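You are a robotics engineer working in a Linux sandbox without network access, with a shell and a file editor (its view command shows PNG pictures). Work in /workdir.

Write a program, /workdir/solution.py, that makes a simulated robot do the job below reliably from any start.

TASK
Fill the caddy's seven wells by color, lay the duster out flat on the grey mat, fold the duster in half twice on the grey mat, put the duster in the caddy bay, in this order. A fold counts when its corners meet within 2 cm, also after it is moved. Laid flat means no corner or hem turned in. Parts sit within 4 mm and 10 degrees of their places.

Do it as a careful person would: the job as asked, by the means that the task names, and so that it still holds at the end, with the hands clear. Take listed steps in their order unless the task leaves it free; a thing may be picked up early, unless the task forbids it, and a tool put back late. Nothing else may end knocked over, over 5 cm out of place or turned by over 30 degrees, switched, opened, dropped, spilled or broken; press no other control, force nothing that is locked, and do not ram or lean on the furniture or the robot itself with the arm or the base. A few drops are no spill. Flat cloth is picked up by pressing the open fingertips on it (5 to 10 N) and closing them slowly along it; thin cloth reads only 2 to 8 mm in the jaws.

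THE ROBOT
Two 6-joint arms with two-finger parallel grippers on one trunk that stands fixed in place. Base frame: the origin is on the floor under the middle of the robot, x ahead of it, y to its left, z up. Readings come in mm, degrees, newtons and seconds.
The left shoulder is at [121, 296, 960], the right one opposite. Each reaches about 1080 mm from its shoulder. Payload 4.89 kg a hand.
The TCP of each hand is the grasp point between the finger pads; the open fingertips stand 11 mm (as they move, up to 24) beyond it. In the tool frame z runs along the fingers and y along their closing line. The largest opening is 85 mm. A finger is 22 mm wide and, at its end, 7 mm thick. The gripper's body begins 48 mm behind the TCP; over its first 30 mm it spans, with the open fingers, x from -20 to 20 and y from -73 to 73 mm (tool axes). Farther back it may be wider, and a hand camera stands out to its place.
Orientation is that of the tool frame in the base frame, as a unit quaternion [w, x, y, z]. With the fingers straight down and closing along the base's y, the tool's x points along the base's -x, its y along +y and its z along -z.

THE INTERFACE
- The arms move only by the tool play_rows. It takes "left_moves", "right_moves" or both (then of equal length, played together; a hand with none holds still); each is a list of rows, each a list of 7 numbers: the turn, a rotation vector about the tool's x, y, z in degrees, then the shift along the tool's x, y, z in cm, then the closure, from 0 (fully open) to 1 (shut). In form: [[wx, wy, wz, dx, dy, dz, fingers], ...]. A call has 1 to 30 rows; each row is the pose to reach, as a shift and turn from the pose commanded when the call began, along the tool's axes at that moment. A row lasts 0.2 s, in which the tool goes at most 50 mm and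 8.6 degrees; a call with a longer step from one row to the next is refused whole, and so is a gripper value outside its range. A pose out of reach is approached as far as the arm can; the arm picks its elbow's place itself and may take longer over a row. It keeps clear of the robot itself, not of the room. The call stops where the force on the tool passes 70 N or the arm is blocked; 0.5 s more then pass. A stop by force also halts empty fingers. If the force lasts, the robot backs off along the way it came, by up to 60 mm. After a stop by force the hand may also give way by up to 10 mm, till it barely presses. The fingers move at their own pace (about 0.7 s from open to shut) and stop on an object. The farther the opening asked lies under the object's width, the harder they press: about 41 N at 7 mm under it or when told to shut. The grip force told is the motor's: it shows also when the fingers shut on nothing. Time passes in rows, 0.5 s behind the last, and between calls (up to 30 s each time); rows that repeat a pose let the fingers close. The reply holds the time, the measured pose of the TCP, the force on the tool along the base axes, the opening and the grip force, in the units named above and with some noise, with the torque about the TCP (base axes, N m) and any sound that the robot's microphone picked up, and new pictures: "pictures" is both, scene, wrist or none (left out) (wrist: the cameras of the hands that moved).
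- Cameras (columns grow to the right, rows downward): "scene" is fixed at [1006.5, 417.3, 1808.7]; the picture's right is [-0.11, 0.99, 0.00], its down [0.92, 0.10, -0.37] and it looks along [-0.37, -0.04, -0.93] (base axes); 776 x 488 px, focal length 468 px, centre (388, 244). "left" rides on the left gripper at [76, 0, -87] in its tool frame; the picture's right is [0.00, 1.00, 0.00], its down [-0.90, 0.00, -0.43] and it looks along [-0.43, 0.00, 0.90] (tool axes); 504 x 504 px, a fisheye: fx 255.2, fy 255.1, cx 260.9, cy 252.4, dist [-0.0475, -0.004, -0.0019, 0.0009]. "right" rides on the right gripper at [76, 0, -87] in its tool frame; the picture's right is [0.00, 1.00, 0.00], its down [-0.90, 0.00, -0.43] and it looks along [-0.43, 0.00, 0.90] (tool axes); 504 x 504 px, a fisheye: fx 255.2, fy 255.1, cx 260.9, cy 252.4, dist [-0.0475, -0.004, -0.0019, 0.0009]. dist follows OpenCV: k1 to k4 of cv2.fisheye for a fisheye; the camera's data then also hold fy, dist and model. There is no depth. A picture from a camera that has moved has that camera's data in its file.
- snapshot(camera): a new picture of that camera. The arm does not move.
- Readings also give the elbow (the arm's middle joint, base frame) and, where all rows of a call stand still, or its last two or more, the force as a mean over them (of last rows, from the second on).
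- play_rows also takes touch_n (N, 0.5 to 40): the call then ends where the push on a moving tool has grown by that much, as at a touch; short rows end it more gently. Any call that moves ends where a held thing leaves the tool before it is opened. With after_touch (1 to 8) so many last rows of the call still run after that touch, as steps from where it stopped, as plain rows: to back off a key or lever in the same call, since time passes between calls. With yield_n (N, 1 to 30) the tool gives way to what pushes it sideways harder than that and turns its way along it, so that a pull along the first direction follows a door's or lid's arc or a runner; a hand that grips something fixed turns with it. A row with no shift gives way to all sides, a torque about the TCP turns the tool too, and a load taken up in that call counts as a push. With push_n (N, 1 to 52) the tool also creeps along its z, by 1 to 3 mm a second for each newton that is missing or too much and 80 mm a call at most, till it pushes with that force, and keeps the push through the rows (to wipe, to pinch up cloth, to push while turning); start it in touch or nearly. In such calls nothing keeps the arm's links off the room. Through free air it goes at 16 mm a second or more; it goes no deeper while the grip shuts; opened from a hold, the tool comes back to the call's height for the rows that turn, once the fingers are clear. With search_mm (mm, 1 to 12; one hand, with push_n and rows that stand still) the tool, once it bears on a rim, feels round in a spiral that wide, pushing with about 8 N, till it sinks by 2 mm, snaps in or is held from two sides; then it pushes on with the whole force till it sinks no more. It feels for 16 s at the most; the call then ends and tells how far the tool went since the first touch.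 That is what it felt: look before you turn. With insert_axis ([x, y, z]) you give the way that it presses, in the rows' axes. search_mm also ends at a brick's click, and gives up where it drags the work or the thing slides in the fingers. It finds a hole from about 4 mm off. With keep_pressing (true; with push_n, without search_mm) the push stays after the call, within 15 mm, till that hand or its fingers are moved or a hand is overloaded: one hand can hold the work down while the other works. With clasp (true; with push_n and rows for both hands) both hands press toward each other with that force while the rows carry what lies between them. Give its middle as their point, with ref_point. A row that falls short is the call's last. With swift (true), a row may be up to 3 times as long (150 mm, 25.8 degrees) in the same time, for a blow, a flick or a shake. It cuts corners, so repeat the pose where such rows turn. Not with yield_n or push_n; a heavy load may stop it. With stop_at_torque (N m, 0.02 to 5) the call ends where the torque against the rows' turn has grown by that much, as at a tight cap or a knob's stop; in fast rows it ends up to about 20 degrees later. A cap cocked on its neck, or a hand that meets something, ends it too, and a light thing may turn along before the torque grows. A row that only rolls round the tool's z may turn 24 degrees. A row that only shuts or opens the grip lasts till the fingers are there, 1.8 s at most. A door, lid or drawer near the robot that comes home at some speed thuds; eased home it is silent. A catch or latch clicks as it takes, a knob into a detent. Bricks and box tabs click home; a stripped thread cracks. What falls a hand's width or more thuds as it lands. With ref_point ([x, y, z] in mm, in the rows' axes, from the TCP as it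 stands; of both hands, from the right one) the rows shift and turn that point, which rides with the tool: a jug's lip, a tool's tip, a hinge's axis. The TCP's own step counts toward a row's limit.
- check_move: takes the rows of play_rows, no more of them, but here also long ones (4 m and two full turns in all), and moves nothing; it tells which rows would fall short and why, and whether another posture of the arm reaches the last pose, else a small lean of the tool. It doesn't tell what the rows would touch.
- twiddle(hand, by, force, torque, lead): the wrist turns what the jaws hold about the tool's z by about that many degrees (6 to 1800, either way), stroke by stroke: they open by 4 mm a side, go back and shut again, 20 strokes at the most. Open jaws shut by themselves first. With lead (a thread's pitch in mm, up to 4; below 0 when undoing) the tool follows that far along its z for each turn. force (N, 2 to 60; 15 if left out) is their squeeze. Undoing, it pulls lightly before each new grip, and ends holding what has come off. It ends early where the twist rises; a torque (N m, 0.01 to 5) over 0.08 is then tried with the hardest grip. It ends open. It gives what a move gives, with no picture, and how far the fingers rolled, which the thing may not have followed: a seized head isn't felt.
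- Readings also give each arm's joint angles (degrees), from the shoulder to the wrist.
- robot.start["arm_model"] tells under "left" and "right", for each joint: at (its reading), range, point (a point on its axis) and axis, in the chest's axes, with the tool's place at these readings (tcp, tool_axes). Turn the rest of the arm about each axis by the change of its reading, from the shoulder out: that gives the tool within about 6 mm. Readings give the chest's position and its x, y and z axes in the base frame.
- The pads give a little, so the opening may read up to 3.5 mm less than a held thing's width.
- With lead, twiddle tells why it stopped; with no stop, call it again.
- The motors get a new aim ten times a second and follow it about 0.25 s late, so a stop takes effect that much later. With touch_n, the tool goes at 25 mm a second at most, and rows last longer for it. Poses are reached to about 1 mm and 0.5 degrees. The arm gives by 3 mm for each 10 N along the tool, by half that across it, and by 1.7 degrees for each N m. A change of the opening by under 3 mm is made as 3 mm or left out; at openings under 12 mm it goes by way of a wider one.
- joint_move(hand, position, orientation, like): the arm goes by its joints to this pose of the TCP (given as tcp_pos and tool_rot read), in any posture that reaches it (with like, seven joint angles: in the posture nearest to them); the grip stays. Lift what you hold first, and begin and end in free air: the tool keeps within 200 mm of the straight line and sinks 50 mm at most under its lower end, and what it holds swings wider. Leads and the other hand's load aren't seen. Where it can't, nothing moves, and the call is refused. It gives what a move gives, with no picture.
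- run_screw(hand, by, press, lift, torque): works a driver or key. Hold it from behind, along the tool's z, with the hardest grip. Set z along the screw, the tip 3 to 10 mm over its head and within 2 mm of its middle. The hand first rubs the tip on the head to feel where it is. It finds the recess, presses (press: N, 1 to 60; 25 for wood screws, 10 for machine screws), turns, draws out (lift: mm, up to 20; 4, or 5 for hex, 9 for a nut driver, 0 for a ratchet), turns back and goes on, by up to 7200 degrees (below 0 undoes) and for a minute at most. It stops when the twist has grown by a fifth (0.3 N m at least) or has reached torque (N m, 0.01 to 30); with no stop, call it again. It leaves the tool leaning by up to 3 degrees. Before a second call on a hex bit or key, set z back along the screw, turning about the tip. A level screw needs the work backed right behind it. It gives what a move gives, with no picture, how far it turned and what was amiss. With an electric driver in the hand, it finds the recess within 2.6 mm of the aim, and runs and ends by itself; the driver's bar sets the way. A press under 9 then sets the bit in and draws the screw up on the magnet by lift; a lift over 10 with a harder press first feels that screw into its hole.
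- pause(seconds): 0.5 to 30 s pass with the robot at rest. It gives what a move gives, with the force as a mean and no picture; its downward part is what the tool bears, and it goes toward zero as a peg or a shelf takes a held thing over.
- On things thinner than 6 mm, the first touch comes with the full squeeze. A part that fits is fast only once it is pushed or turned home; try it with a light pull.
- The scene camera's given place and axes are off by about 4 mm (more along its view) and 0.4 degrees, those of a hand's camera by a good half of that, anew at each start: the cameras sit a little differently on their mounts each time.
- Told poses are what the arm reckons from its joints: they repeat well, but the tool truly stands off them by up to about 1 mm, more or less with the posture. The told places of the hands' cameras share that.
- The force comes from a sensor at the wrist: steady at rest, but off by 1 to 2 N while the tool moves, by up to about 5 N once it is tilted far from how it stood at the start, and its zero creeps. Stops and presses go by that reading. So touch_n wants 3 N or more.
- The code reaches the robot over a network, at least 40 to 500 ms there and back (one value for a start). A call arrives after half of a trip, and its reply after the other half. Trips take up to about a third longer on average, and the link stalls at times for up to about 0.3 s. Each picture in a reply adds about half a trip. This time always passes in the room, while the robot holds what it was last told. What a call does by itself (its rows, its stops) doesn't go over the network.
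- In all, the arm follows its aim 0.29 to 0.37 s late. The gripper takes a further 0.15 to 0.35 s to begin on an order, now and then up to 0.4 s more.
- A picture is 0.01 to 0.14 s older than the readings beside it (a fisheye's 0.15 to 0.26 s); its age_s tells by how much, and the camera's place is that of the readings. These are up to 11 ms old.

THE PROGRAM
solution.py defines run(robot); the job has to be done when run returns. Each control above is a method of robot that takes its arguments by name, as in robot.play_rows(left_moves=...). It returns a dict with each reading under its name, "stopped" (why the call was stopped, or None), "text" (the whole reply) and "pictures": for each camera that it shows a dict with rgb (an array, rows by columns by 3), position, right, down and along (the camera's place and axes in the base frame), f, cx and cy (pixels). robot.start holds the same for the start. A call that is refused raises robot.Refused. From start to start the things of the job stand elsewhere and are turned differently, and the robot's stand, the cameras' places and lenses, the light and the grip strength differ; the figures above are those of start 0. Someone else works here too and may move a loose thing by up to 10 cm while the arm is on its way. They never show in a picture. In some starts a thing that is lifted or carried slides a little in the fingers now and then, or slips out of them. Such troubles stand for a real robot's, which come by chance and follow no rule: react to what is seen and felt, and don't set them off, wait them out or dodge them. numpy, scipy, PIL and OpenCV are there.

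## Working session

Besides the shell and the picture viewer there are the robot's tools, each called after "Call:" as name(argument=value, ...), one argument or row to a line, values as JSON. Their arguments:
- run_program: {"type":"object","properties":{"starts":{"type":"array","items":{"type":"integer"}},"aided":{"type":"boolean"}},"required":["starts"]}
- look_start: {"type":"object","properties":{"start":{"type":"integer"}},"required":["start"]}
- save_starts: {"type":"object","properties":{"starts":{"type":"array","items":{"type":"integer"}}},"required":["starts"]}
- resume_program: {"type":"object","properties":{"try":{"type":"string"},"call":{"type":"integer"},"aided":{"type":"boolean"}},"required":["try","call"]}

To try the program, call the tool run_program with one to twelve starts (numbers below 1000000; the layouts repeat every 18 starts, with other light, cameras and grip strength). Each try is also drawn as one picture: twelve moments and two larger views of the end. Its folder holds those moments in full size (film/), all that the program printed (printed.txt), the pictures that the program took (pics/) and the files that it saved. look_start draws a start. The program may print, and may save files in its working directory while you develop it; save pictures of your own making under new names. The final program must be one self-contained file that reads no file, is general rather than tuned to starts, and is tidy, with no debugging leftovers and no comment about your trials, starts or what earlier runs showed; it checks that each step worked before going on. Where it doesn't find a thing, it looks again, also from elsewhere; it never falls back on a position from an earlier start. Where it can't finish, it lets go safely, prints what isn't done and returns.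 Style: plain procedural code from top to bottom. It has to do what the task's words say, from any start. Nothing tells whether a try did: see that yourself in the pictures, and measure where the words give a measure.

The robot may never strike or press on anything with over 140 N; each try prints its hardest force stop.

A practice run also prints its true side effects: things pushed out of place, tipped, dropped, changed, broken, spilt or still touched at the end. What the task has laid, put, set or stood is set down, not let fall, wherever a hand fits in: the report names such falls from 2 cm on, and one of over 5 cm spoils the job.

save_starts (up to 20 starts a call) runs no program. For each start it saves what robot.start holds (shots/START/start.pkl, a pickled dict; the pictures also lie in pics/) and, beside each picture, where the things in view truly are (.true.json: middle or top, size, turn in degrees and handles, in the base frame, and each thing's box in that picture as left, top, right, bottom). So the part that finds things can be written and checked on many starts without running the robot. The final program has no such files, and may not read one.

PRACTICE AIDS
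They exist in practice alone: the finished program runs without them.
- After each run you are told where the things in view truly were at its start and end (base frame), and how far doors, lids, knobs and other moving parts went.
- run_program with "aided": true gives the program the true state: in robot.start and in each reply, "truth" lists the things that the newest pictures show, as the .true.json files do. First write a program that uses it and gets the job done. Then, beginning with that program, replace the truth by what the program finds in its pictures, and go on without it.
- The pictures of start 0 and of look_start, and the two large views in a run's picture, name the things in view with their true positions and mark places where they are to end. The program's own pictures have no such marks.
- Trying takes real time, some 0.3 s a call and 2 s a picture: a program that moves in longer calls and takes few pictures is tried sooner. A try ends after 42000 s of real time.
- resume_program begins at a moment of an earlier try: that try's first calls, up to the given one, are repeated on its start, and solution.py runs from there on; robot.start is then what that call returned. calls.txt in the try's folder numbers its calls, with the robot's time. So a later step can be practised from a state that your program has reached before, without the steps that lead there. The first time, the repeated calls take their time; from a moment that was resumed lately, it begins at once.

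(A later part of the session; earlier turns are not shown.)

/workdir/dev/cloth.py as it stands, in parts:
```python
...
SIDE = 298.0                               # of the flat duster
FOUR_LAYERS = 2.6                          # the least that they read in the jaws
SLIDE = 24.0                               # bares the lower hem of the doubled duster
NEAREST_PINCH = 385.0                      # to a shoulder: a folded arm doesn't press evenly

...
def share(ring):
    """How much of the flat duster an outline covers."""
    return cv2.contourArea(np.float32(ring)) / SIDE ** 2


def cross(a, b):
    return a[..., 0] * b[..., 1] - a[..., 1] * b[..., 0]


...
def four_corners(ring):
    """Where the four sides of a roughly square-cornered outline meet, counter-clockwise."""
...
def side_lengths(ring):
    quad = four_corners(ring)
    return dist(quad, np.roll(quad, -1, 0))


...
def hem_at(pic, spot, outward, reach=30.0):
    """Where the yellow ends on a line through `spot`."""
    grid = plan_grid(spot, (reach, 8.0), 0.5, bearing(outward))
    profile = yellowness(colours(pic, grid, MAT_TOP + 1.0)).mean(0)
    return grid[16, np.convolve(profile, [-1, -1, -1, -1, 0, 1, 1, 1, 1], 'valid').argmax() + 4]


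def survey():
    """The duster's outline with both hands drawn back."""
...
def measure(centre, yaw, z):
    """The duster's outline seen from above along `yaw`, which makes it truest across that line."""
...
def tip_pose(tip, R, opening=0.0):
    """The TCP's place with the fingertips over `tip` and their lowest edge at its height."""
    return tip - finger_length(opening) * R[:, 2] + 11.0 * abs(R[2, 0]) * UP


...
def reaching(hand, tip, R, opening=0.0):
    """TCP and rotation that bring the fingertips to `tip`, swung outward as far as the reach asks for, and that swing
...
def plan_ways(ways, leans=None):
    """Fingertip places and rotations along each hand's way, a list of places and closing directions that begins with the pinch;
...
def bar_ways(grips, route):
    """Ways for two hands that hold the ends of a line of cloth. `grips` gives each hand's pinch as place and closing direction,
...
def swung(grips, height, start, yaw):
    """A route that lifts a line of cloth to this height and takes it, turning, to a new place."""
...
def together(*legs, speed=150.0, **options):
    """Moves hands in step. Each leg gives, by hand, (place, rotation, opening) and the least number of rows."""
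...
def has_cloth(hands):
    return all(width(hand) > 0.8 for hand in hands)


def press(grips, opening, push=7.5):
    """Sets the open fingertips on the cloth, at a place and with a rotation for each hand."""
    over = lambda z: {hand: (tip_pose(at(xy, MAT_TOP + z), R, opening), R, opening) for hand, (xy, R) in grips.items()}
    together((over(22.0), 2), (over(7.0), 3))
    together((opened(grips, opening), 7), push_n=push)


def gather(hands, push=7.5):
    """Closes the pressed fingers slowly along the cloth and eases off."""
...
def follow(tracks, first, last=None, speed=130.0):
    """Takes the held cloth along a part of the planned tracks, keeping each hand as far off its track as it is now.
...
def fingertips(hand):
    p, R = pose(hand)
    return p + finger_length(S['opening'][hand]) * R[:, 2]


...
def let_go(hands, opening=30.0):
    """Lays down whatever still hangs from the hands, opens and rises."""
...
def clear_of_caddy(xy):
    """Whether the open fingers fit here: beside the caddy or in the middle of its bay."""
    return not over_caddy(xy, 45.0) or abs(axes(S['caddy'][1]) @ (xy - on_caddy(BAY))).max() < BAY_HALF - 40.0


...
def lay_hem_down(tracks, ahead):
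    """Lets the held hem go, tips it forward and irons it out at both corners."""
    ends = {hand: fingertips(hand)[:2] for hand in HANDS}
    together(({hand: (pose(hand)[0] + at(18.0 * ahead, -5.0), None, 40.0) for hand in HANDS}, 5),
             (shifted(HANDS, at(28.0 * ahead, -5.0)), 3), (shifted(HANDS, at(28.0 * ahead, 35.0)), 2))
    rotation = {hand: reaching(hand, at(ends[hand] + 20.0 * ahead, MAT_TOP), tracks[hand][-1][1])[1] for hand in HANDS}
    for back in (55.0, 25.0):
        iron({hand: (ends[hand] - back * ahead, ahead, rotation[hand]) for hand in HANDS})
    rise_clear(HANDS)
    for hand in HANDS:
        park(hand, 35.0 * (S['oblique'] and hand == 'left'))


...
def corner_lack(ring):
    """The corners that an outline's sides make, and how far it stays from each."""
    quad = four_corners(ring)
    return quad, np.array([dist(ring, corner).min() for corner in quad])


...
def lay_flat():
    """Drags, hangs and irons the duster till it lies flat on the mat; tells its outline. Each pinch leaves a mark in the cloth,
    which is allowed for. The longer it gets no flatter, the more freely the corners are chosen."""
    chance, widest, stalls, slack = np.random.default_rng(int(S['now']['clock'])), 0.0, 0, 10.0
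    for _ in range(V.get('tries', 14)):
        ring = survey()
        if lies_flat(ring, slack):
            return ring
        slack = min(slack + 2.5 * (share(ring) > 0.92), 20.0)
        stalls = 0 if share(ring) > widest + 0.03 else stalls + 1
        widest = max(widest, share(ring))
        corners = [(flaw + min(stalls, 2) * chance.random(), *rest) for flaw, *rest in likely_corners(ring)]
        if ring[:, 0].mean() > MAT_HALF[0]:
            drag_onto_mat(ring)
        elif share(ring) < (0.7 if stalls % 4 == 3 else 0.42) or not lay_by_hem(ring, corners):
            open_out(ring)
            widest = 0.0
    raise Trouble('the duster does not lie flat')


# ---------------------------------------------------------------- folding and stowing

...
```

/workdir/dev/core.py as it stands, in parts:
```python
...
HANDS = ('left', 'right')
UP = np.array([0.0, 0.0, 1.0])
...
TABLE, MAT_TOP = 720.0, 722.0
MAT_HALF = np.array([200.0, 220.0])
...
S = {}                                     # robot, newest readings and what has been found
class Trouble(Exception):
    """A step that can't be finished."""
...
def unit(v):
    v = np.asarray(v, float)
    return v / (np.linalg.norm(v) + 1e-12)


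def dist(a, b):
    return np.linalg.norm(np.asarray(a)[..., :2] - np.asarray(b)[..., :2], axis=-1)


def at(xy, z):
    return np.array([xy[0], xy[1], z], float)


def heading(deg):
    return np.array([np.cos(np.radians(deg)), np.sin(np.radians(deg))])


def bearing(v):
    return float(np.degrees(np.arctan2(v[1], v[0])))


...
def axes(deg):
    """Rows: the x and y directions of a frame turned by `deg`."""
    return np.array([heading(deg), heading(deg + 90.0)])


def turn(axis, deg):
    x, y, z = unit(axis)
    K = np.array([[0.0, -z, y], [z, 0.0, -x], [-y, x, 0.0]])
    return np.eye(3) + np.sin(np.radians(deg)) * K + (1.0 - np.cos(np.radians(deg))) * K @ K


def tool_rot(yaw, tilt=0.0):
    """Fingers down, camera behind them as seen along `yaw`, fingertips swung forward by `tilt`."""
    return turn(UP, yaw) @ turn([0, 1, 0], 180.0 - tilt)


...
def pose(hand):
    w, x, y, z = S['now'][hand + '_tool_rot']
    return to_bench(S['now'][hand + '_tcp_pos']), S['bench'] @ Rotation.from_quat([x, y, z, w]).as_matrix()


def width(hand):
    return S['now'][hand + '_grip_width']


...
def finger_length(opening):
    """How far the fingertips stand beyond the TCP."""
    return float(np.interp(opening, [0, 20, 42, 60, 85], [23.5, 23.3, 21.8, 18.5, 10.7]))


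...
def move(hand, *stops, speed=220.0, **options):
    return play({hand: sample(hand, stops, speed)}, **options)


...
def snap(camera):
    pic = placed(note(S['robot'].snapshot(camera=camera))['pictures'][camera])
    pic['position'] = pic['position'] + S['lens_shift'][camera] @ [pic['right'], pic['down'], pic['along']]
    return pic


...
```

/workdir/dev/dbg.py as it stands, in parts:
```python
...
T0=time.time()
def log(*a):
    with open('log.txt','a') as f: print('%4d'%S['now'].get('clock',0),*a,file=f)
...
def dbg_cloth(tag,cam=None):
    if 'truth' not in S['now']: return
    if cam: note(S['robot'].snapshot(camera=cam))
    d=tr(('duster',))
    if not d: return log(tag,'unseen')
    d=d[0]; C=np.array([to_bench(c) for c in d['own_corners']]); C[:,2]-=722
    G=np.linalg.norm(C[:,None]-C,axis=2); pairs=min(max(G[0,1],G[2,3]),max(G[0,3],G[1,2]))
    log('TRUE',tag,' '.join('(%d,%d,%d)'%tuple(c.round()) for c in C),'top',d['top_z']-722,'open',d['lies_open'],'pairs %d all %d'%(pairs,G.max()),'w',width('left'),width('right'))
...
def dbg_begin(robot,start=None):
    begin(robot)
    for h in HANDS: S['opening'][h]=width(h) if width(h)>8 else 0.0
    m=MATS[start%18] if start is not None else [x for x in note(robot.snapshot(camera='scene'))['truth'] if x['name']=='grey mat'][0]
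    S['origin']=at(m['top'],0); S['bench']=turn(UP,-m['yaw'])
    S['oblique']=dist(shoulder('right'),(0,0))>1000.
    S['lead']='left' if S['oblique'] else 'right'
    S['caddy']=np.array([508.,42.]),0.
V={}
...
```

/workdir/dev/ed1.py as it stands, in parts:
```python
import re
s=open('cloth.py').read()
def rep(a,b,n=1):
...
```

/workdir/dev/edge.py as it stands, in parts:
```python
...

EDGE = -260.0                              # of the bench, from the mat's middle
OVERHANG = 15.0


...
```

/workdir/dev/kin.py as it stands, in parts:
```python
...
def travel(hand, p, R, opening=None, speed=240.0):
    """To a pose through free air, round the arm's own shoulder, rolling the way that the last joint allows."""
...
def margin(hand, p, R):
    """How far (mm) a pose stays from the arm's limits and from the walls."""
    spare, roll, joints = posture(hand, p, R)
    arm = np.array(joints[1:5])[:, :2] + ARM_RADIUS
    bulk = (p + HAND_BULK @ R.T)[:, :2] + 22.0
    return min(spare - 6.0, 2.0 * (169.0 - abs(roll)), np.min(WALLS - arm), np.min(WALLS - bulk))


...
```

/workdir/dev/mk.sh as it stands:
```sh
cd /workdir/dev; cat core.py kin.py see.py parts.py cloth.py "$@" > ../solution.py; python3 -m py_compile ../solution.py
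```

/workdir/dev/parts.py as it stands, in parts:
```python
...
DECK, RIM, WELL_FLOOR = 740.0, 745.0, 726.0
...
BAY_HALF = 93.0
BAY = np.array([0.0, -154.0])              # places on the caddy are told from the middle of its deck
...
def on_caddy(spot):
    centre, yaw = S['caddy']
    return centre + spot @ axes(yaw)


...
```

```bash
cd /workdir/dev; cp cloth.py old_cloth_8.txt; cp edge.py old_edge_1.txt; cat ed1.py; python3 - <<'EOF'
s=open('cloth.py').read()
a=s.index('# ---------------------------------------------------------------- folding and stowing')
s=s[:a]+'''# ---------------------------------------------------------------- the first fold

def midline(ring, yaw):
    """The middles of the two opposite sides of an outline that lie along `yaw`, in that order."""
    quad = four_corners(ring)
    middles = (quad + np.roll(quad, -1, 0)) / 2
    k = np.argmin(middles @ heading(yaw))
    return middles[k], middles[k - 2]


def measured(ring, z):
    """The duster's outline after a close look along its midline; None if it is no longer what it was."""
    a, b = midline(ring, 90.0)
    close = measure((a + b) / 2, bearing(b - a), z)
    if close is not None: log('close', round(share(close), 3), side_lengths(close).round(1), four_corners(close).round().astype(int).tolist()) #DBG
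    return close if close is not None and abs(share(close) - share(ring)) < 0.08 else None


def near_and_far():
    """The hands for the near and the far end of something that lies across the bench."""
    return sorted(HANDS, key=lambda hand: hand == S['lead'])


def crease_line(ring):
    """The ends of the cloth's own midline. Ironing leaves a low ridge, so the ironed half looks narrower than it is."""
    near, far = midline(ring, 90.0)
    across = heading(bearing(far - near) - 90.0)
    slack = SIDE - 1.0 - 2.0 * np.mean([dist(end, (near + far) / 2) for end in midline(ring, bearing(across))])
    return np.array([near, far]) + np.clip(slack / 2, 0.0, 5.0) * round(S['ironed'] @ across) * across


def fold_once(ring):
    """Lifts the flat duster by its midline till both halves hang, trails them to the right and lays it down doubled,
    one end a little over the bench's edge."""
    close = measured(ring, MAT_TOP + 2.0)
    if close is None:
        return
    line = crease_line(close)
    log('fold 1', *line, 'mid', *midline(close, 90.0), 'ironed', S['ironed'].round(1)); dbg_cloth('flat') #DBG
    along = unit(line[1] - line[0])
    grips = {hand: (end + inside * along, bearing(along) + 90.0) for hand, end, inside in zip(near_and_far(), line, (25.0, -25.0))}
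    end = np.array([188.0 if S['oblique'] else 110.0, EDGE - OVERHANG + dist(*line) / 2])
    route = swung(grips, 165.0, end - [215.0, 0.0], -90.0 if S['lead'] == 'left' else 90.0)
    route += [(end - [back, 0.0], z, *route[-1][2:]) for back, z in ((210.0, 124.0), (105.0, 93.0), (20.0, 22.0), (0.0, 12.0))]
    tracks = plan_ways(bar_ways(grips, route))
    if not tracks: log('NOPLAN') #DBG
    if tracks:
        grips = {hand: (grips[hand][0], reaching(hand, *tracks[hand][0])[1]) for hand in HANDS}
        for hand, (xy, R) in grips.items():
            travel(hand, tip_pose(at(xy, MAT_TOP + 70.0), R), R, 43.0)
        press(grips, 43.0)
        if gather(HANDS):
            follow(tracks, 1)
        let_go(HANDS)


def slide_top(hand, xy, shift, R):
    """Slides the upper half of the doubled duster over the lower one."""
    travel(hand, tip_pose(at(xy, MAT_TOP + 55.0), R, 85.0), R, 85.0)
    press({hand: (xy, R)}, 85.0, 5.0)
    move(hand, (pose(hand)[0] + at(shift, 0.0), None, None, 7), (None, None, None, 2), push_n=5.0)
    move(hand, (pose(hand)[0] + 8.0 * UP, None, None, 2), (pose(hand)[0] + 55.0 * UP,))


def lies_folded(ring, long_side, slack):
    """Whether an outline is that of the duster folded with its layers on one another: a layer that is off sticks out."""
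    if abs(share(ring) * 2.0 * SIDE / long_side - 1.0) > 0.2:
        return False
    quad, lack = corner_lack(ring)
    excess = np.sort(side_lengths(ring)) - [SIDE / 2, SIDE / 2, long_side, long_side]
    dent = max(abs(cv2.pointPolygonTest(np.float32(quad), tuple(point), True)) for point in ring[::5])
    log('folded?', round(share(ring), 3), excess.round(1), lack.round(1), round(dent, 1)) #DBG
    return max(excess.max() - 4.0, -excess.min() - 8.0, lack.max(), dent + 2.0) < slack


# ---------------------------------------------------------------- the second fold

def face_rot(hand, tilt=45.0):
    """Fingers slanting down toward the bench, one above the other; wrist and camera keep away from the other hand."""
    return turn([1.0, 0.0, 0.0], tilt) @ tool_rot(0.0 if hand == 'left' else 180.0, 7.0)


def jaw_pose(tip, R, opening=0.0):
    """TCP, rotation and opening with the end of the lower finger's pad at `tip`."""
    return np.asarray(tip, float) + opening / 2 * np.sign(R[1, 1]) * R[:, 1] - finger_length(opening) * R[:, 2], R, opening


def face_leg(xs, ys, z, tilt):
    """A leg that brings the shut fingertips of both hands to these places, slanting as much more as the reach asks for."""
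    stops = {}
    for hand, x, y in zip(HANDS, xs, np.broadcast_to(ys, 2)):
        slants = [jaw_pose([x, y, MAT_TOP + z], face_rot(hand, slant)) for slant in np.arange(tilt, 61.0, 3.0)]
        stops[hand] = next((stop for stop in slants if margin(hand, *stop[:2]) > 6.0), slants[-1])
    return stops, 1


def take_overhang(xs):
    """Brings a finger of each hand up under the cloth that juts over the bench's edge and closes the other one on it."""
    stop = lambda out, z, opening: {hand: jaw_pose([x, EDGE - out, TABLE + z], face_rot(hand), opening) for hand, x in zip(HANDS, xs)}
    for hand in HANDS:
        travel(hand, *stop(40.0, 70.0, 85.0)[hand])
    together((stop(40.0, -36.0, 85.0), 2), (stop(3.5, -36.0, 85.0), 4), ({}, 1))
    for hand in HANDS: snap(hand) #DBG
    together((stop(3.5, -14.0, 85.0), 3), (stop(3.5, 5.0, 85.0), 3), ({}, 1), *[(stop(3.5, 5.0, w), 1) for w in np.linspace(76.0, 0.0, 10)], ({}, 3))
    log('  faces', [width(hand) for hand in HANDS]) #DBG
    return has_cloth(HANDS)


def slip_out():
    """Lifts the upper fingers off the cloth and draws the lower ones out from under it."""
    held = {hand: (fingertips(hand), pose(hand)[1]) for hand in HANDS}
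    stop = lambda back, up: {hand: jaw_pose(tip + [0.0, -back, up], R, 16.0) for hand, (tip, R) in held.items()}
    together((stop(0.0, 0.0), 3), ({}, 2), (stop(24.0, 3.0), 5), (stop(50.0, 80.0), 2))


def trailing_corner(hand, x):
    """The near corner, on this hand's side, of the cloth that trails from the hands."""
    pic, outward = snap(hand), heading(180.0 if hand == 'left' else 0.0)
    end = hem_at(pic, np.array([x, -205.0]), heading(-90.0), 45.0)
    side = hem_at(pic, end + 15.0 * outward + [0.0, 18.0], outward, 35.0)
    return np.array([side[0], hem_at(pic, np.array([side[0], end[1]]) - 14.0 * outward, heading(-90.0), 15.0)[1]])


def fold_again(ring):
    """Takes the doubled duster by its jutting end, wipes it over the bench's edge onto the mat and brings that end back onto the other."""
    band = ring[abs(ring[:, 1] - EDGE - 8.0) < 8.0]
    sides = np.array([band[:, 0].min(), band[:, 0].max()])
    xs = sides + [16.0, -16.0]
    overhangs = 1.25 * (EDGE - np.array([ring[abs(ring[:, 0] - x) < 10.0, 1].min() for x in xs]))
    log('# over', overhangs.round()) #DBG
    if take_overhang(xs):
        dbg_cloth('gripped', 'left') #DBG
        aside = min(0.0, MAT_HALF[0] - 18.0 - sides[1])
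        way = [(EDGE - 30.0, 290.0, 15.0), (EDGE - 42.0, 290.0, 15.0), (EDGE - 38.0, 170.0, 15.0), (EDGE - 38.0, 170.0, 15.0), (-180.0, 100.0, 15.0), (-50.0, 95.0, 21.0), (35.0, 85.0, 27.0)]
        together(face_leg(xs, EDGE - 5.0, 40.0, 45.0), *[face_leg(xs + aside, *stop) for stop in way], ({}, 2), speed=140.0)
        together(face_leg(xs + aside, -120.0, 80.0, 15.0), ({}, 3), speed=100.0)
        corners = np.array([trailing_corner(hand, x) for hand, x in zip(HANDS, xs + aside)])
        log('  trailing', corners.round(1).tolist()); dbg_cloth('back') #DBG
        xs, ys = xs + np.mean(corners[:, 0] - sides), corners[:, 1] + overhangs + 2.0
        together(face_leg(xs, ys + 15.0, 25.0, 40.0), face_leg(xs, ys, 11.0, 45.0), ({}, 2), speed=80.0)
        dbg_cloth('laid', 'left') #DBG
    slip_out()


# ---------------------------------------------------------------- stowing

def stow(ring):
    """Takes the folded duster by the middle of its last fold and draws it over the wall into the bay."""
    hand, close = S['lead'], measured(ring, MAT_TOP + 6.0)
    if close is None:
        return
    near, fold = midline(close, 90.0)
    closing = bearing(fold - near)
    outward, bay, yaw = heading(closing), on_caddy(BAY), (S['caddy'][1] + 45.0) % 90.0 - 45.0
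    pin, ahead = fold - 30.0 * outward, heading(yaw)
    way = [(at(pin - back * outward, MAT_TOP + z), closing) for back, z in ((0.0, 0.0), (-5.0, 45.0), (20.0, 120.0), (50.0, 165.0))]
    way += [(at(bay + step * ahead, WELL_FLOOR + z), yaw) for step, z in ((-300.0, 160.0), (-170.0, 96.0), (-10.0, 96.0), (41.0, 50.0), (53.0, 22.0), (51.0, 12.0))]
    tracks = plan_ways({hand: way}) if clear_of_caddy(fold) else None
    log('stow', bay, yaw, bool(tracks)); dbg_cloth('packet') #DBG
    if not tracks:
        return
    span = 52.0
    R = turn(np.cross(UP, at(outward, 0.0)), 4.0) @ reaching(hand, *tracks[hand][0])[1]
    centred = lambda opening: pin + opening / 2 * outward
    travel(hand, tip_pose(at(centred(span), MAT_TOP + 70.0), R), R, span)
    press({hand: (centred(span), R)}, span, 7.0)
    z = pose(hand)[0][2]
    move(hand, *[(at(tip_pose(at(centred(w), z), R, w), z), R, w, 2) for w in np.linspace(span - 6.0, 0.0, 9)], (None, None, 0.0, 2), push_n=7.0)
    move(hand, (None, None, 0.0, 3), push_n=7.0)
    dbg_cloth('scooped', hand) #DBG
    log('  scooped', width(hand)) #DBG
    if 1.5 < width(hand) < 14.0:
        follow(tracks, 1, speed=100.0)
    let_go([hand], 26.0)


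def in_bay():
    """The duster's outline if it lies inside the bay, else None."""
    ring = measure(on_caddy(BAY), 90.0, WELL_FLOOR + 6.0)
    if ring is not None: log('bay', ((ring - on_caddy(BAY)) @ axes(S['caddy'][1]).T).min(0), ((ring - on_caddy(BAY)) @ axes(S['caddy'][1]).T).max(0)) #DBG
    return ring if ring is not None and abs((ring - on_caddy(BAY)) @ axes(S['caddy'][1]).T).max() < BAY_HALF + 10.0 else None
'''
s=s.replace('''FOUR_LAYERS = 2.6                          # the least that they read in the jaws
SLIDE = 24.0                               # bares the lower hem of the doubled duster
''','''EDGE = -260.0                              # of the bench, from the mat's middle
OVERHANG = 15.0                            # lets the fingers take the duster by its faces
''')
s=s.replace('''    ends = {hand: fingertips(hand)[:2] for hand in HANDS}
''','''    ends, S['ironed'] = {hand: fingertips(hand)[:2] for hand in HANDS}, ahead
''')
s=s.replace("widest, stalls, slack = np.random.default_rng(int(S['now']['clock'])), 0.0, 0, 10.0\n","widest, stalls, slack = np.random.default_rng(int(S['now']['clock'])), 0.0, 0, 10.0\n    S['ironed'] = np.zeros(2)\n")
open('cloth.py','w').write(s)
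EOF
cat e3.py; cat > e16.py <<'EOF'

def run(robot):
    dbg_begin(robot)
    V.update(tries=4)
    log('WELLS')
    try:
        fold_once(lay_flat())
        ring=survey()
        if abs(share(ring)-.5)>.08: raise Trouble('nostrip')
        ring=measured(ring,MAT_TOP+3.)
        lies_folded(ring,SIDE,13.)
        fold_again(ring)
        ring=survey()
        lies_folded(ring,SIDE/2,13.)
        if share(ring)>.32: raise Trouble('nopacket')
        stow(ring)
        ring=in_bay(); dbg_cloth('stowed')
        if ring is not None: lies_folded(ring,SIDE/2,13.)
    except Trouble as t: log('TROUBLE',t)
    log('END',time.time()-T0)
EOF
sh mk.sh dbg.py e16.py
```

```text
import re
s=open('cloth.py').read()
def rep(a,b,n=1):
    global s
    assert s.count(a)>=1,a
    s=s.replace(a,b) if n==0 else s.replace(a,b,n)
def repfun(name,new):
    global s
    m=re.search(r'^def %s\(.*?(?=^\n\n(?:def |# ---)|\Z)'%name,s,re.S|re.M)
    assert m,name
    s=s[:m.start()]+new.strip('\n')+'\n'+s[m.end():]

def run(robot):
    dbg_begin(robot)
    log('WELLS')
    try:
        fold_once(lay_flat())
        ring = survey()
        if lies_folded(ring, SIDE, 17.0):
            fold_again(ring)
            ring = survey()
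            if lies_folded(ring, SIDE / 2, 17.0):
                stow(ring)
                survey()
    except Trouble as t: log('TROUBLE',t)
    log('END',time.time()-T0)
```

Call:
run_program(
  starts=[126,127,128,129,130,131,132,133,134,135,136,137],
  aided=true,
)

```text
start 126: the program ran to its end; ended at 385 s after 138 calls; force stops 0; side effects: none; picture: runs/116_start126/film.png
truly, at the start (base frame, mm): paint pot middle [902.0, 544.0, 746.0], turned -174.0 degrees; paint pot middle [1018.0, 430.0, 746.0], turned 88.0 degrees; paint pot middle [834.0, 450.0, 746.0], turned -53.0 degrees; wax stick middle [976.0, 555.0, 745.0], turned -111.0 degrees; wax stick middle [899.0, 426.0, 745.0], turned 79.0 degrees; wax stick middle [957.0, 597.0, 745.0], turned 116.0 degrees; wax stick middle [907.0, 341.0, 745.0], turned 9.0 degrees; duster middle [750.0, 270.0, 736.0], its own corners [[678.0, 295.0, 721.0], [650.0, 208.0, 721.0], [849.0, 327.0, 722.0], [785.0, 398.0, 722.0]], 35% lying open; grey mat top [582.0, 547.0, 722.0], turned -45.0 degrees; caddy bay top [862.0, 108.0, 726.0], turned -45.0 degrees
truly, at the end (base frame, mm): paint pot middle [902.0, 544.0, 746.0], turned -174.0 degrees; paint pot middle [1018.0, 430.0, 746.0], turned 88.0 degrees; paint pot middle [834.0, 450.0, 746.0], turned -53.0 degrees; wax stick middle [976.0, 555.0, 745.0], turned -111.0 degrees; wax stick middle [899.0, 426.0, 745.0], turned 79.0 degrees; wax stick middle [957.0, 597.0, 745.0], turned 116.0 degrees; wax stick middle [907.0, 341.0, 745.0], turned 9.0 degrees; duster middle [862.0, 110.0, 729.0], its own corners [[859.0, 208.0, 728.0], [860.0, 208.0, 727.0], [870.0, 205.0, 727.0], [857.0, 205.0, 739.0]], 27% lying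 open; grey mat top [582.0, 547.0, 722.0], turned -45.0 degrees; caddy bay top [862.0, 108.0, 726.0], turned -45.0 degrees; folded work shorts middle [71.0, 1007.0, 744.0], turned -44.0 degrees; folded work shorts middle [63.0, 1006.0, 728.0], turned -46.0 degrees; work shorts middle [310.0, 776.0, 746.0], its own corners (two of the hem, then the upper outer ends) [[384.0, 811.0, 721.0], [265.0, 680.0, 721.0], [314.0, 787.0, 741.0], [342.0, 773.0, 748.0]], the middle of its top edge [389.0, 798.0, 744.0], 21% lying open

start 127: the program ran to its end; ended at 212 s after 90 calls; force stops 0; side effects: none; picture: runs/116_start127/film.png
truly, at the start (base frame, mm): paint pot middle [1038.0, -258.0, 746.0], turned 143.0 degrees; paint pot middle [924.0, -332.0, 746.0], turned -59.0 degrees; paint pot middle [851.0, -309.0, 746.0], turned 107.0 degrees; wax stick middle [900.0, -214.0, 745.0], turned -147.0 degrees; wax stick middle [949.0, -224.0, 745.0], turned -159.0 degrees; wax stick middle [1002.0, -322.0, 745.0], turned 23.0 degrees; wax stick middle [954.0, -394.0, 745.0], turned -109.0 degrees; duster middle [661.0, -273.0, 737.0], its own corners [[633.0, -238.0, 721.0], [553.0, -273.0, 721.0], [793.0, -291.0, 721.0], [759.0, -189.0, 722.0]], 32% lying open; grey mat top [798.0, 25.0, 722.0], turned -90.0 degrees; caddy bay top [686.0, -483.0, 726.0], turned -90.0 degrees; work shorts middle [768.0, 380.0, 746.0], its own corners (two of the hem, then the upper outer ends) [[845.0, 352.0, 721.0], [668.0, 344.0, 721.0], [779.0, 384.0, 741.0], [789.0, 355.0, 748.0]], the middle of its top edge [840.0, 339.0, 744.0], 21% lying open
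truly, at the end (base frame, mm): paint pot middle [1038.0, -258.0, 746.0], turned 143.0 degrees; paint pot middle [924.0, -332.0, 746.0], turned -59.0 degrees; paint pot middle [851.0, -309.0, 746.0], turned 107.0 degrees; wax stick middle [900.0, -214.0, 745.0], turned -147.0 degrees; wax stick middle [949.0, -224.0, 745.0], turned -159.0 degrees; wax stick middle [1002.0, -322.0, 745.0], turned 23.0 degrees; wax stick middle [954.0, -394.0, 745.0], turned -109.0 degrees; duster middle [750.0, 22.0, 723.0], its own corners [[607.0, 167.0, 723.0], [602.0, -121.0, 736.0], [891.0, -127.0, 723.0], [898.0, 166.0, 723.0]], 99% lying open; grey mat top [798.0, 25.0, 722.0], turned -90.0 degrees; caddy bay top [686.0, -483.0, 726.0], turned -90.0 degrees; touch-up caddy middle [748.0, -483.0, 738.0], turned -90.0 degrees

start 128: the program ran to its end; ended at 284 s after 108 calls; force stops 0; side effects: none; picture: runs/116_start128/film.png
truly, at the start (base frame, mm): paint pot middle [976.0, 505.0, 746.0], turned -54.0 degrees; paint pot middle [882.0, 413.0, 746.0], turned -129.0 degrees; paint pot middle [1037.0, 422.0, 746.0], turned 6.0 degrees; wax stick middle [801.0, 396.0, 745.0], turned -110.0 degrees; wax stick middle [822.0, 462.0, 745.0], turned 156.0 degrees; wax stick middle [890.0, 506.0, 745.0], turned -163.0 degrees; wax stick middle [864.0, 334.0, 745.0], turned 61.0 degrees; duster middle [702.0, 249.0, 734.0], its own corners [[645.0, 282.0, 721.0], [618.0, 176.0, 721.0], [809.0, 311.0, 722.0], [704.0, 382.0, 722.0]], 36% lying open; grey mat top [582.0, 547.0, 722.0], turned -45.0 degrees; caddy bay top [862.0, 108.0, 726.0], turned -45.0 degrees
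truly, at the end (base frame, mm): paint pot middle [976.0, 505.0, 746.0], turned -54.0 degrees; paint pot middle [882.0, 413.0, 746.0], turned -129.0 degrees; paint pot middle [1037.0, 422.0, 746.0], turned 6.0 degrees; wax stick middle [801.0, 396.0, 745.0], turned -110.0 degrees; wax stick middle [822.0, 462.0, 745.0], turned 156.0 degrees; wax stick middle [890.0, 506.0, 745.0], turned -163.0 degrees; wax stick middle [864.0, 334.0, 745.0], turned 61.0 degrees; duster middle [559.0, 514.0, 723.0], its own corners [[589.0, 310.0, 726.0], [358.0, 481.0, 728.0], [525.0, 721.0, 730.0], [763.0, 548.0, 723.0]], 99% lying open; grey mat top [582.0, 547.0, 722.0], turned -45.0 degrees; caddy bay top [862.0, 108.0, 726.0], turned -45.0 degrees; folded work shorts middle [71.0, 1007.0, 744.0], turned -44.0 degrees; folded work shorts middle [63.0, 1006.0, 728.0], turned -46.0 degrees

start 129: the program ran to its end; ended at 287 s after 104 calls; force stops 0; side effects: none; picture: runs/116_start129/film.png
truly, at the start (base frame, mm): paint pot middle [931.0, -249.0, 746.0], turned -151.0 degrees; paint pot middle [926.0, -325.0, 746.0], turned 73.0 degrees; paint pot middle [1018.0, -252.0, 746.0], turned 13.0 degrees; wax stick middle [869.0, -263.0, 745.0], turned -116.0 degrees; wax stick middle [827.0, -264.0, 745.0], turned -18.0 degrees; wax stick middle [1026.0, -364.0, 745.0], turned 45.0 degrees; wax stick middle [830.0, -346.0, 745.0], turned -105.0 degrees; duster middle [654.0, -272.0, 735.0], its own corners [[638.0, -208.0, 721.0], [557.0, -256.0, 721.0], [773.0, -309.0, 721.0], [727.0, -180.0, 722.0]], 32% lying open; grey mat top [798.0, 25.0, 722.0], turned -90.0 degrees; caddy bay top [686.0, -483.0, 726.0], turned -90.0 degrees
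truly, at the end (base frame, mm): paint pot middle [931.0, -249.0, 746.0], turned -151.0 degrees; paint pot middle [926.0, -325.0, 746.0], turned 73.0 degrees; paint pot middle [1018.0, -252.0, 746.0], turned 13.0 degrees; wax stick middle [869.0, -263.0, 745.0], turned -116.0 degrees; wax stick middle [827.0, -264.0, 745.0], turned -18.0 degrees; wax stick middle [1026.0, -364.0, 745.0], turned 45.0 degrees; wax stick middle [830.0, -346.0, 745.0], turned -105.0 degrees; duster middle [685.0, -486.0, 729.0], its own corners [[752.0, -399.0, 732.0], [750.0, -428.0, 729.0], [757.0, -428.0, 735.0], [757.0, -408.0, 728.0]], 29% lying open; grey mat top [798.0, 25.0, 722.0], turned -90.0 degrees; caddy bay top [686.0, -483.0, 726.0], turned -90.0 degrees; touch-up caddy middle [748.0, -483.0, 738.0], turned -90.0 degrees

start 130: the program ran to its end; ended at 387 s after 144 calls; force stops 0; side effects: none; picture: runs/116_start130/film.png
truly, at the start (base frame, mm): paint pot middle [943.0, 476.0, 746.0], turned 171.0 degrees; paint pot middle [767.0, 414.0, 746.0], turned -110.0 degrees; paint pot middle [876.0, 512.0, 746.0], turned -42.0 degrees; wax stick middle [897.0, 418.0, 745.0], turned -79.0 degrees; wax stick middle [1024.0, 444.0, 745.0], turned -57.0 degrees; wax stick middle [818.0, 451.0, 745.0], turned 143.0 degrees; wax stick middle [993.0, 343.0, 745.0], turned 149.0 degrees; duster middle [702.0, 254.0, 734.0], its own corners [[618.0, 275.0, 721.0], [609.0, 188.0, 721.0], [796.0, 315.0, 721.0], [699.0, 380.0, 728.0]], 37% lying open; grey mat top [582.0, 547.0, 722.0], turned -45.0 degrees; caddy bay top [862.0, 108.0, 726.0], turned -45.0 degrees; work shorts middle [310.0, 776.0, 746.0], its own corners (two of the hem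, then the upper outer ends) [[384.0, 811.0, 721.0], [265.0, 680.0, 721.0], [314.0, 787.0, 741.0], [342.0, 773.0, 748.0]], the middle of its top edge [389.0, 798.0, 744.0], 21% lying open
truly, at the end (base frame, mm): paint pot middle [943.0, 476.0, 746.0], turned 171.0 degrees; paint pot middle [767.0, 414.0, 746.0], turned -110.0 degrees; paint pot middle [876.0, 512.0, 746.0], turned -42.0 degrees; wax stick middle [897.0, 418.0, 745.0], turned -79.0 degrees; wax stick middle [1024.0, 444.0, 745.0], turned -57.0 degrees; wax stick middle [818.0, 451.0, 745.0], turned 143.0 degrees; wax stick middle [993.0, 343.0, 745.0], turned 149.0 degrees; duster middle [555.0, 529.0, 724.0], its own corners [[523.0, 720.0, 723.0], [367.0, 485.0, 735.0], [602.0, 328.0, 723.0], [721.0, 570.0, 738.0]], 93% lying open; grey mat top [582.0, 547.0, 722.0], turned -45.0 degrees; caddy bay top [862.0, 108.0, 726.0], turned -45.0 degrees; folded work shorts middle [71.0, 1007.0, 744.0], turned -44.0 degrees; folded work shorts middle [63.0, 1006.0, 728.0], turned -46.0 degrees

start 131: the program ran to its end; ended at 324 s after 108 calls; force stops 0; side effects: none; picture: runs/116_start131/film.png
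truly, at the start (base frame, mm): paint pot middle [936.0, 420.0, 746.0], turned 73.0 degrees; paint pot middle [863.0, 345.0, 746.0], turned -86.0 degrees; paint pot middle [847.0, 467.0, 746.0], turned -79.0 degrees; wax stick middle [1041.0, 483.0, 745.0], turned 9.0 degrees; wax stick middle [928.0, 497.0, 745.0], turned 20.0 degrees; wax stick middle [898.0, 585.0, 745.0], turned -138.0 degrees; wax stick middle [793.0, 375.0, 745.0], turned -44.0 degrees; duster middle [707.0, 240.0, 736.0], its own corners [[630.0, 251.0, 721.0], [630.0, 160.0, 721.0], [795.0, 314.0, 721.0], [693.0, 366.0, 722.0]], 36% lying open; grey mat top [582.0, 547.0, 722.0], turned -45.0 degrees; caddy bay top [862.0, 108.0, 726.0], turned -45.0 degrees; work shorts middle [310.0, 776.0, 746.0], its own corners (two of the hem, then the upper outer ends) [[384.0, 811.0, 721.0], [265.0, 680.0, 721.0], [314.0, 787.0, 741.0], [342.0, 773.0, 748.0]], the middle of its top edge [389.0, 798.0, 744.0], 21% lying open
truly, at the end (base frame, mm): paint pot middle [936.0, 420.0, 746.0], turned 73.0 degrees; paint pot middle [863.0, 345.0, 746.0], turned -86.0 degrees; paint pot middle [847.0, 467.0, 746.0], turned -79.0 degrees; wax stick middle [1041.0, 483.0, 745.0], turned 9.0 degrees; wax stick middle [928.0, 497.0, 745.0], turned 20.0 degrees; wax stick middle [898.0, 585.0, 745.0], turned -138.0 degrees; wax stick middle [793.0, 375.0, 745.0], turned -44.0 degrees; duster middle [568.0, 521.0, 723.0], its own corners [[605.0, 321.0, 723.0], [365.0, 486.0, 733.0], [525.0, 724.0, 731.0], [763.0, 561.0, 740.0]], 98% lying open; grey mat top [582.0, 547.0, 722.0], turned -45.0 degrees; caddy bay top [862.0, 108.0, 726.0], turned -45.0 degrees; folded work shorts middle [71.0, 1007.0, 744.0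], turned -44.0 degrees; folded work shorts middle [63.0, 1006.0, 728.0], turned -46.0 degrees

start 132: the program ran to its end; ended at 279 s after 104 calls; force stops 0; side effects: none; picture: runs/116_start132/film.png
truly, at the start (base frame, mm): paint pot middle [918.0, -287.0, 746.0], turned 0.0 degrees; paint pot middle [859.0, -245.0, 746.0], turned -91.0 degrees; paint pot middle [976.0, -399.0, 746.0], turned 124.0 degrees; wax stick middle [851.0, -353.0, 745.0], turned -121.0 degrees; wax stick middle [915.0, -385.0, 745.0], turned 36.0 degrees; wax stick middle [990.0, -343.0, 745.0], turned 77.0 degrees; wax stick middle [832.0, -303.0, 745.0], turned -73.0 degrees; duster middle [671.0, -317.0, 735.0], its own corners [[634.0, -251.0, 721.0], [564.0, -301.0, 721.0], [776.0, -351.0, 721.0], [789.0, -227.0, 722.0]], 37% lying open; grey mat top [798.0, -25.0, 722.0], turned -90.0 degrees; caddy bay top [686.0, -533.0, 726.0], turned -90.0 degrees; touch-up caddy middle [748.0, -533.0, 738.0], turned -90.0 degrees
truly, at the end (base frame, mm): paint pot middle [918.0, -287.0, 746.0], turned 0.0 degrees; paint pot middle [859.0, -245.0, 746.0], turned -91.0 degrees; paint pot middle [976.0, -399.0, 746.0], turned 124.0 degrees; wax stick middle [851.0, -353.0, 745.0], turned -121.0 degrees; wax stick middle [915.0, -385.0, 745.0], turned 36.0 degrees; wax stick middle [990.0, -343.0, 745.0], turned 77.0 degrees; wax stick middle [832.0, -303.0, 745.0], turned -73.0 degrees; duster middle [689.0, -538.0, 729.0], its own corners [[763.0, -476.0, 727.0], [757.0, -470.0, 727.0], [758.0, -470.0, 727.0], [760.0, -469.0, 731.0]], 25% lying open; grey mat top [798.0, -25.0, 722.0], turned -90.0 degrees; caddy bay top [686.0, -533.0, 726.0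], turned -90.0 degrees

start 133: the program ran to its end; ended at 361 s after 133 calls; force stops 0; side effects: none; picture: runs/116_start133/film.png
truly, at the start (base frame, mm): paint pot middle [1065.0, -389.0, 746.0], turned -119.0 degrees; paint pot middle [873.0, -339.0, 746.0], turned -111.0 degrees; paint pot middle [923.0, -250.0, 746.0], turned -110.0 degrees; wax stick middle [970.0, -359.0, 745.0], turned -23.0 degrees; wax stick middle [861.0, -268.0, 745.0], turned -41.0 degrees; wax stick middle [998.0, -273.0, 745.0], turned -60.0 degrees; wax stick middle [943.0, -404.0, 745.0], turned -59.0 degrees; duster middle [674.0, -317.0, 735.0], its own corners [[637.0, -254.0, 721.0], [563.0, -313.0, 721.0], [805.0, -355.0, 721.0], [771.0, -225.0, 726.0]], 34% lying open; grey mat top [798.0, -25.0, 722.0], turned -90.0 degrees; caddy bay top [686.0, -533.0, 726.0], turned -90.0 degrees; touch-up caddy middle [748.0, -533.0, 738.0], turned -90.0 degrees; work shorts middle [768.0, 330.0, 746.0], its own corners (two of the hem, then the upper outer ends) [[845.0, 302.0, 721.0], [668.0, 294.0, 721.0], [779.0, 334.0, 741.0], [789.0, 305.0, 748.0]], the middle of its top edge [840.0, 289.0, 744.0], 21% lying open
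truly, at the end (base frame, mm): paint pot middle [1065.0, -389.0, 746.0], turned -119.0 degrees; paint pot middle [873.0, -339.0, 746.0], turned -111.0 degrees; paint pot middle [923.0, -250.0, 746.0], turned -110.0 degrees; wax stick middle [970.0, -359.0, 745.0], turned -23.0 degrees; wax stick middle [861.0, -268.0, 745.0], turned -41.0 degrees; wax stick middle [998.0, -273.0, 745.0], turned -60.0 degrees; wax stick middle [943.0, -404.0, 745.0], turned -59.0 degrees; duster middle [676.0, -533.0, 732.0], its own corners [[750.0, -466.0, 727.0], [704.0, -448.0, 729.0], [739.0, -450.0, 727.0], [737.0, -456.0, 727.0]], 26% lying open; grey mat top [798.0, -25.0, 722.0], turned -90.0 degrees; caddy bay top [686.0, -533.0, 726.0], turned -90.0 degrees

start 134: the program ran to its end; ended at 387 s after 141 calls; force stops 0; side effects: none; picture: runs/116_start134/film.png
truly, at the start (base frame, mm): paint pot middle [954.0, 484.0, 746.0], turned 107.0 degrees; paint pot middle [877.0, 432.0, 746.0], turned 144.0 degrees; paint pot middle [829.0, 476.0, 746.0], turned -65.0 degrees; wax stick middle [841.0, 364.0, 745.0], turned 125.0 degrees; wax stick middle [800.0, 432.0, 745.0], turned -42.0 degrees; wax stick middle [1023.0, 472.0, 745.0], turned 164.0 degrees; wax stick middle [812.0, 393.0, 745.0], turned -44.0 degrees; duster middle [708.0, 234.0, 736.0], its own corners [[627.0, 238.0, 721.0], [631.0, 159.0, 721.0], [794.0, 302.0, 721.0], [736.0, 354.0, 722.0]], 32% lying open; grey mat top [582.0, 547.0, 722.0], turned -45.0 degrees; caddy bay top [862.0, 108.0, 726.0], turned -45.0 degrees; work shorts middle [310.0, 776.0, 746.0], its own corners (two of the hem, then the upper outer ends) [[384.0, 811.0, 721.0], [265.0, 680.0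, 721.0], [314.0, 787.0, 741.0], [342.0, 773.0, 748.0]], the middle of its top edge [389.0, 798.0, 744.0], 21% lying open
truly, at the end (base frame, mm): paint pot middle [954.0, 484.0, 746.0], turned 107.0 degrees; paint pot middle [877.0, 432.0, 746.0], turned 144.0 degrees; paint pot middle [829.0, 476.0, 746.0], turned -65.0 degrees; wax stick middle [841.0, 364.0, 745.0], turned 125.0 degrees; wax stick middle [800.0, 432.0, 745.0], turned -42.0 degrees; wax stick middle [1023.0, 472.0, 745.0], turned 164.0 degrees; wax stick middle [812.0, 393.0, 745.0], turned -44.0 degrees; duster middle [824.0, 139.0, 740.0], its own corners [[875.0, 205.0, 729.0], [769.0, 237.0, 721.0], [679.0, 164.0, 721.0], [858.0, 223.0, 732.0]], 37% lying open; grey mat top [582.0, 547.0, 722.0], turned -45.0 degrees; caddy bay top [862.0, 108.0, 726.0], turned -45.0 degrees; folded work shorts middle [71.0, 1007.0, 744.0], turned -44.0 degrees; folded work shorts middle [63.0, 1006.0, 728.0], turned -46.0 degrees; work shorts middle [310.0, 776.0, 746.0], its own corners (two of the hem, then the upper outer ends) [[384.0, 811.0, 721.0], [265.0, 680.0, 721.0], [314.0, 787.0, 741.0], [342.0, 773.0, 748.0]], the middle of its top edge [389.0, 798.0, 744.0], 21% lying open

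start 135: the program ran to its end; ended at 153 s after 63 calls; force stops 0; side effects: none; picture: runs/116_start135/film.png
truly, at the start (base frame, mm): paint pot middle [837.0, -380.0, 746.0], turned 84.0 degrees; paint pot middle [1025.0, -562.0, 746.0], turned 155.0 degrees; paint pot middle [904.0, -407.0, 746.0], turned 91.0 degrees; wax stick middle [984.0, -450.0, 745.0], turned -4.0 degrees; wax stick middle [886.0, -360.0, 745.0], turned -100.0 degrees; wax stick middle [1026.0, -389.0, 745.0], turned -118.0 degrees; wax stick middle [878.0, -458.0, 745.0], turned -95.0 degrees; duster middle [693.0, -421.0, 735.0], its own corners [[646.0, -349.0, 721.0], [598.0, -427.0, 720.0], [822.0, -448.0, 721.0], [801.0, -345.0, 722.0]], 34% lying open; grey mat top [798.0, -125.0, 722.0], turned -90.0 degrees; caddy bay top [686.0, -633.0, 726.0], turned -90.0 degrees
truly, at the end (base frame, mm): paint pot middle [837.0, -380.0, 746.0], turned 84.0 degrees; paint pot middle [1025.0, -562.0, 746.0], turned 155.0 degrees; paint pot middle [904.0, -407.0, 746.0], turned 91.0 degrees; wax stick middle [984.0, -450.0, 745.0], turned -4.0 degrees; wax stick middle [886.0, -360.0, 745.0], turned -100.0 degrees; wax stick middle [1026.0, -389.0, 745.0], turned -118.0 degrees; wax stick middle [878.0, -458.0, 745.0], turned -95.0 degrees; duster middle [770.0, -142.0, 723.0], its own corners [[912.0, 9.0, 730.0], [922.0, -268.0, 733.0], [632.0, -299.0, 728.0], [618.0, -2.0, 725.0]], 99% lying open; grey mat top [798.0, -125.0, 722.0], turned -90.0 degrees; caddy bay top [686.0, -633.0, 726.0], turned -90.0 degrees

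start 136: the program ran to its end; ended at 279 s after 104 calls; force stops 0; side effects: none; picture: runs/116_start136/film.png
truly, at the start (base frame, mm): paint pot middle [1065.0, -381.0, 746.0], turned 90.0 degrees; paint pot middle [1067.0, -164.0, 746.0], turned -118.0 degrees; paint pot middle [944.0, -281.0, 746.0], turned -90.0 degrees; wax stick middle [845.0, -281.0, 745.0], turned -37.0 degrees; wax stick middle [864.0, -209.0, 745.0], turned -16.0 degrees; wax stick middle [821.0, -357.0, 745.0], turned 4.0 degrees; wax stick middle [968.0, -348.0, 745.0], turned -57.0 degrees; duster middle [652.0, -273.0, 734.0], its own corners [[615.0, -212.0, 721.0], [559.0, -262.0, 720.0], [769.0, -301.0, 721.0], [726.0, -175.0, 721.0]], 34% lying open; grey mat top [798.0, 25.0, 722.0], turned -90.0 degrees; caddy bay top [686.0, -483.0, 726.0], turned -90.0 degrees
truly, at the end (base frame, mm): paint pot middle [1065.0, -381.0, 746.0], turned 90.0 degrees; paint pot middle [1067.0, -164.0, 746.0], turned -118.0 degrees; paint pot middle [944.0, -281.0, 746.0], turned -90.0 degrees; wax stick middle [845.0, -281.0, 745.0], turned -37.0 degrees; wax stick middle [864.0, -209.0, 745.0], turned -16.0 degrees; wax stick middle [821.0, -357.0, 745.0], turned 4.0 degrees; wax stick middle [968.0, -348.0, 745.0], turned -57.0 degrees; duster middle [687.0, -490.0, 729.0], its own corners [[751.0, -417.0, 727.0], [751.0, -414.0, 728.0], [752.0, -416.0, 736.0], [750.0, -420.0, 727.0]], 26% lying open; grey mat top [798.0, 25.0, 722.0], turned -90.0 degrees; caddy bay top [686.0, -483.0, 726.0], turned -90.0 degrees; touch-up caddy middle [748.0, -483.0, 738.0], turned -90.0 degrees

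start 137: the program ran to its end; ended at 258 s after 92 calls; force stops 0; side effects: none; picture: runs/116_start137/film.png
truly, at the start (base frame, mm): paint pot middle [878.0, 428.0, 746.0], turned -40.0 degrees; paint pot middle [924.0, 493.0, 746.0], turned 109.0 degrees; paint pot middle [976.0, 416.0, 746.0], turned 28.0 degrees; wax stick middle [830.0, 451.0, 745.0], turned 123.0 degrees; wax stick middle [1029.0, 340.0, 745.0], turned 178.0 degrees; wax stick middle [796.0, 419.0, 745.0], turned 172.0 degrees; wax stick middle [864.0, 327.0, 745.0], turned -44.0 degrees; duster middle [693.0, 249.0, 733.0], its own corners [[626.0, 272.0, 721.0], [609.0, 181.0, 721.0], [793.0, 318.0, 722.0], [709.0, 378.0, 722.0]], 37% lying open; grey mat top [582.0, 547.0, 722.0], turned -45.0 degrees; caddy bay top [862.0, 108.0, 726.0], turned -45.0 degrees; work shorts middle [310.0, 776.0, 746.0], its own corners (two of the hem, then the upper outer ends) [[384.0, 811.0, 721.0], [265.0, 680.0, 721.0], [314.0, 787.0, 741.0], [342.0, 773.0, 748.0]], the middle of its top edge [389.0, 798.0, 744.0], 21% lying open
truly, at the end (base frame, mm): paint pot middle [878.0, 428.0, 746.0], turned -40.0 degrees; paint pot middle [924.0, 493.0, 746.0], turned 109.0 degrees; paint pot middle [976.0, 416.0, 746.0], turned 28.0 degrees; wax stick middle [830.0, 451.0, 745.0], turned 123.0 degrees; wax stick middle [1029.0, 340.0, 745.0], turned 178.0 degrees; wax stick middle [796.0, 419.0, 745.0], turned 172.0 degrees; wax stick middle [864.0, 327.0, 745.0], turned -44.0 degrees; duster middle [577.0, 511.0, 724.0], its own corners [[376.0, 465.0, 729.0], [617.0, 320.0, 734.0], [756.0, 563.0, 723.0], [539.0, 712.0, 733.0]], 95% lying open; grey mat top [582.0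, 547.0, 722.0], turned -45.0 degrees; caddy bay top [862.0, 108.0, 726.0], turned -45.0 degrees; touch-up caddy middle [906.0, 152.0, 738.0], turned -45.0 degrees
```

```bash
cd /workdir/dev; W=400 python3 st.py 116
```

```text
126 D 35 d 64 L4.5 96(6) L2.3 99(6) F 51/p13 # over [12. 15.] 27/a10 P27/a10 s4.8 B27/a17
127 H 32 d 76 L3.5 94(10) L2.3 92(22) L2.9 TROUBLE
128 D 36 d 61 L2.7 95(22) L1.8 100(12) L3.8 TROUBLE
129 H 32 d 77 L2.2 98(6) F 49/p10 # over [19. 18.] 27/a10 P27/a10 s6.5 B29/a29
130 D 37 d 70 L5.5 32/p64 d 29 # rope 312 d 29 # rope 339 # stretch 37 L8.1 84 L3.2 SHORT TROUBLE
131 D 36 d 78 L2.7 83 L3.3 90 L2.2 TROUBLE
132 H 37 d 74 L2.4 99(5) F 50/p16 # over [16. 22.] 26/a16 P26/a16 s3.1 B25/a8
133 H 34 d 54 L3.8 97(5) L1.7 100(4) F 50/p10 # over [14. 18.] 26/a8 P26/a8 s2.7 B26/a49
134 D 32 d 66 L6.5 93(15) L2.0 100(7) F 50/p10 # over [11. 15.] 25/a7 P25/a7 s2.3 B37
135 H 34 d 68 L2.8 99(5) F SHORT SHORT 99 TROUBLE
136 H 34 d 49 L6.8 96(6) F 49/p13 # over [16. 18.] 26/a14 P26/a14 s4.1 B26/a10
137 D 37 d 60 L4.5 99(13) L2.0 98(17) L6.7 SHORT TROUBLE
```

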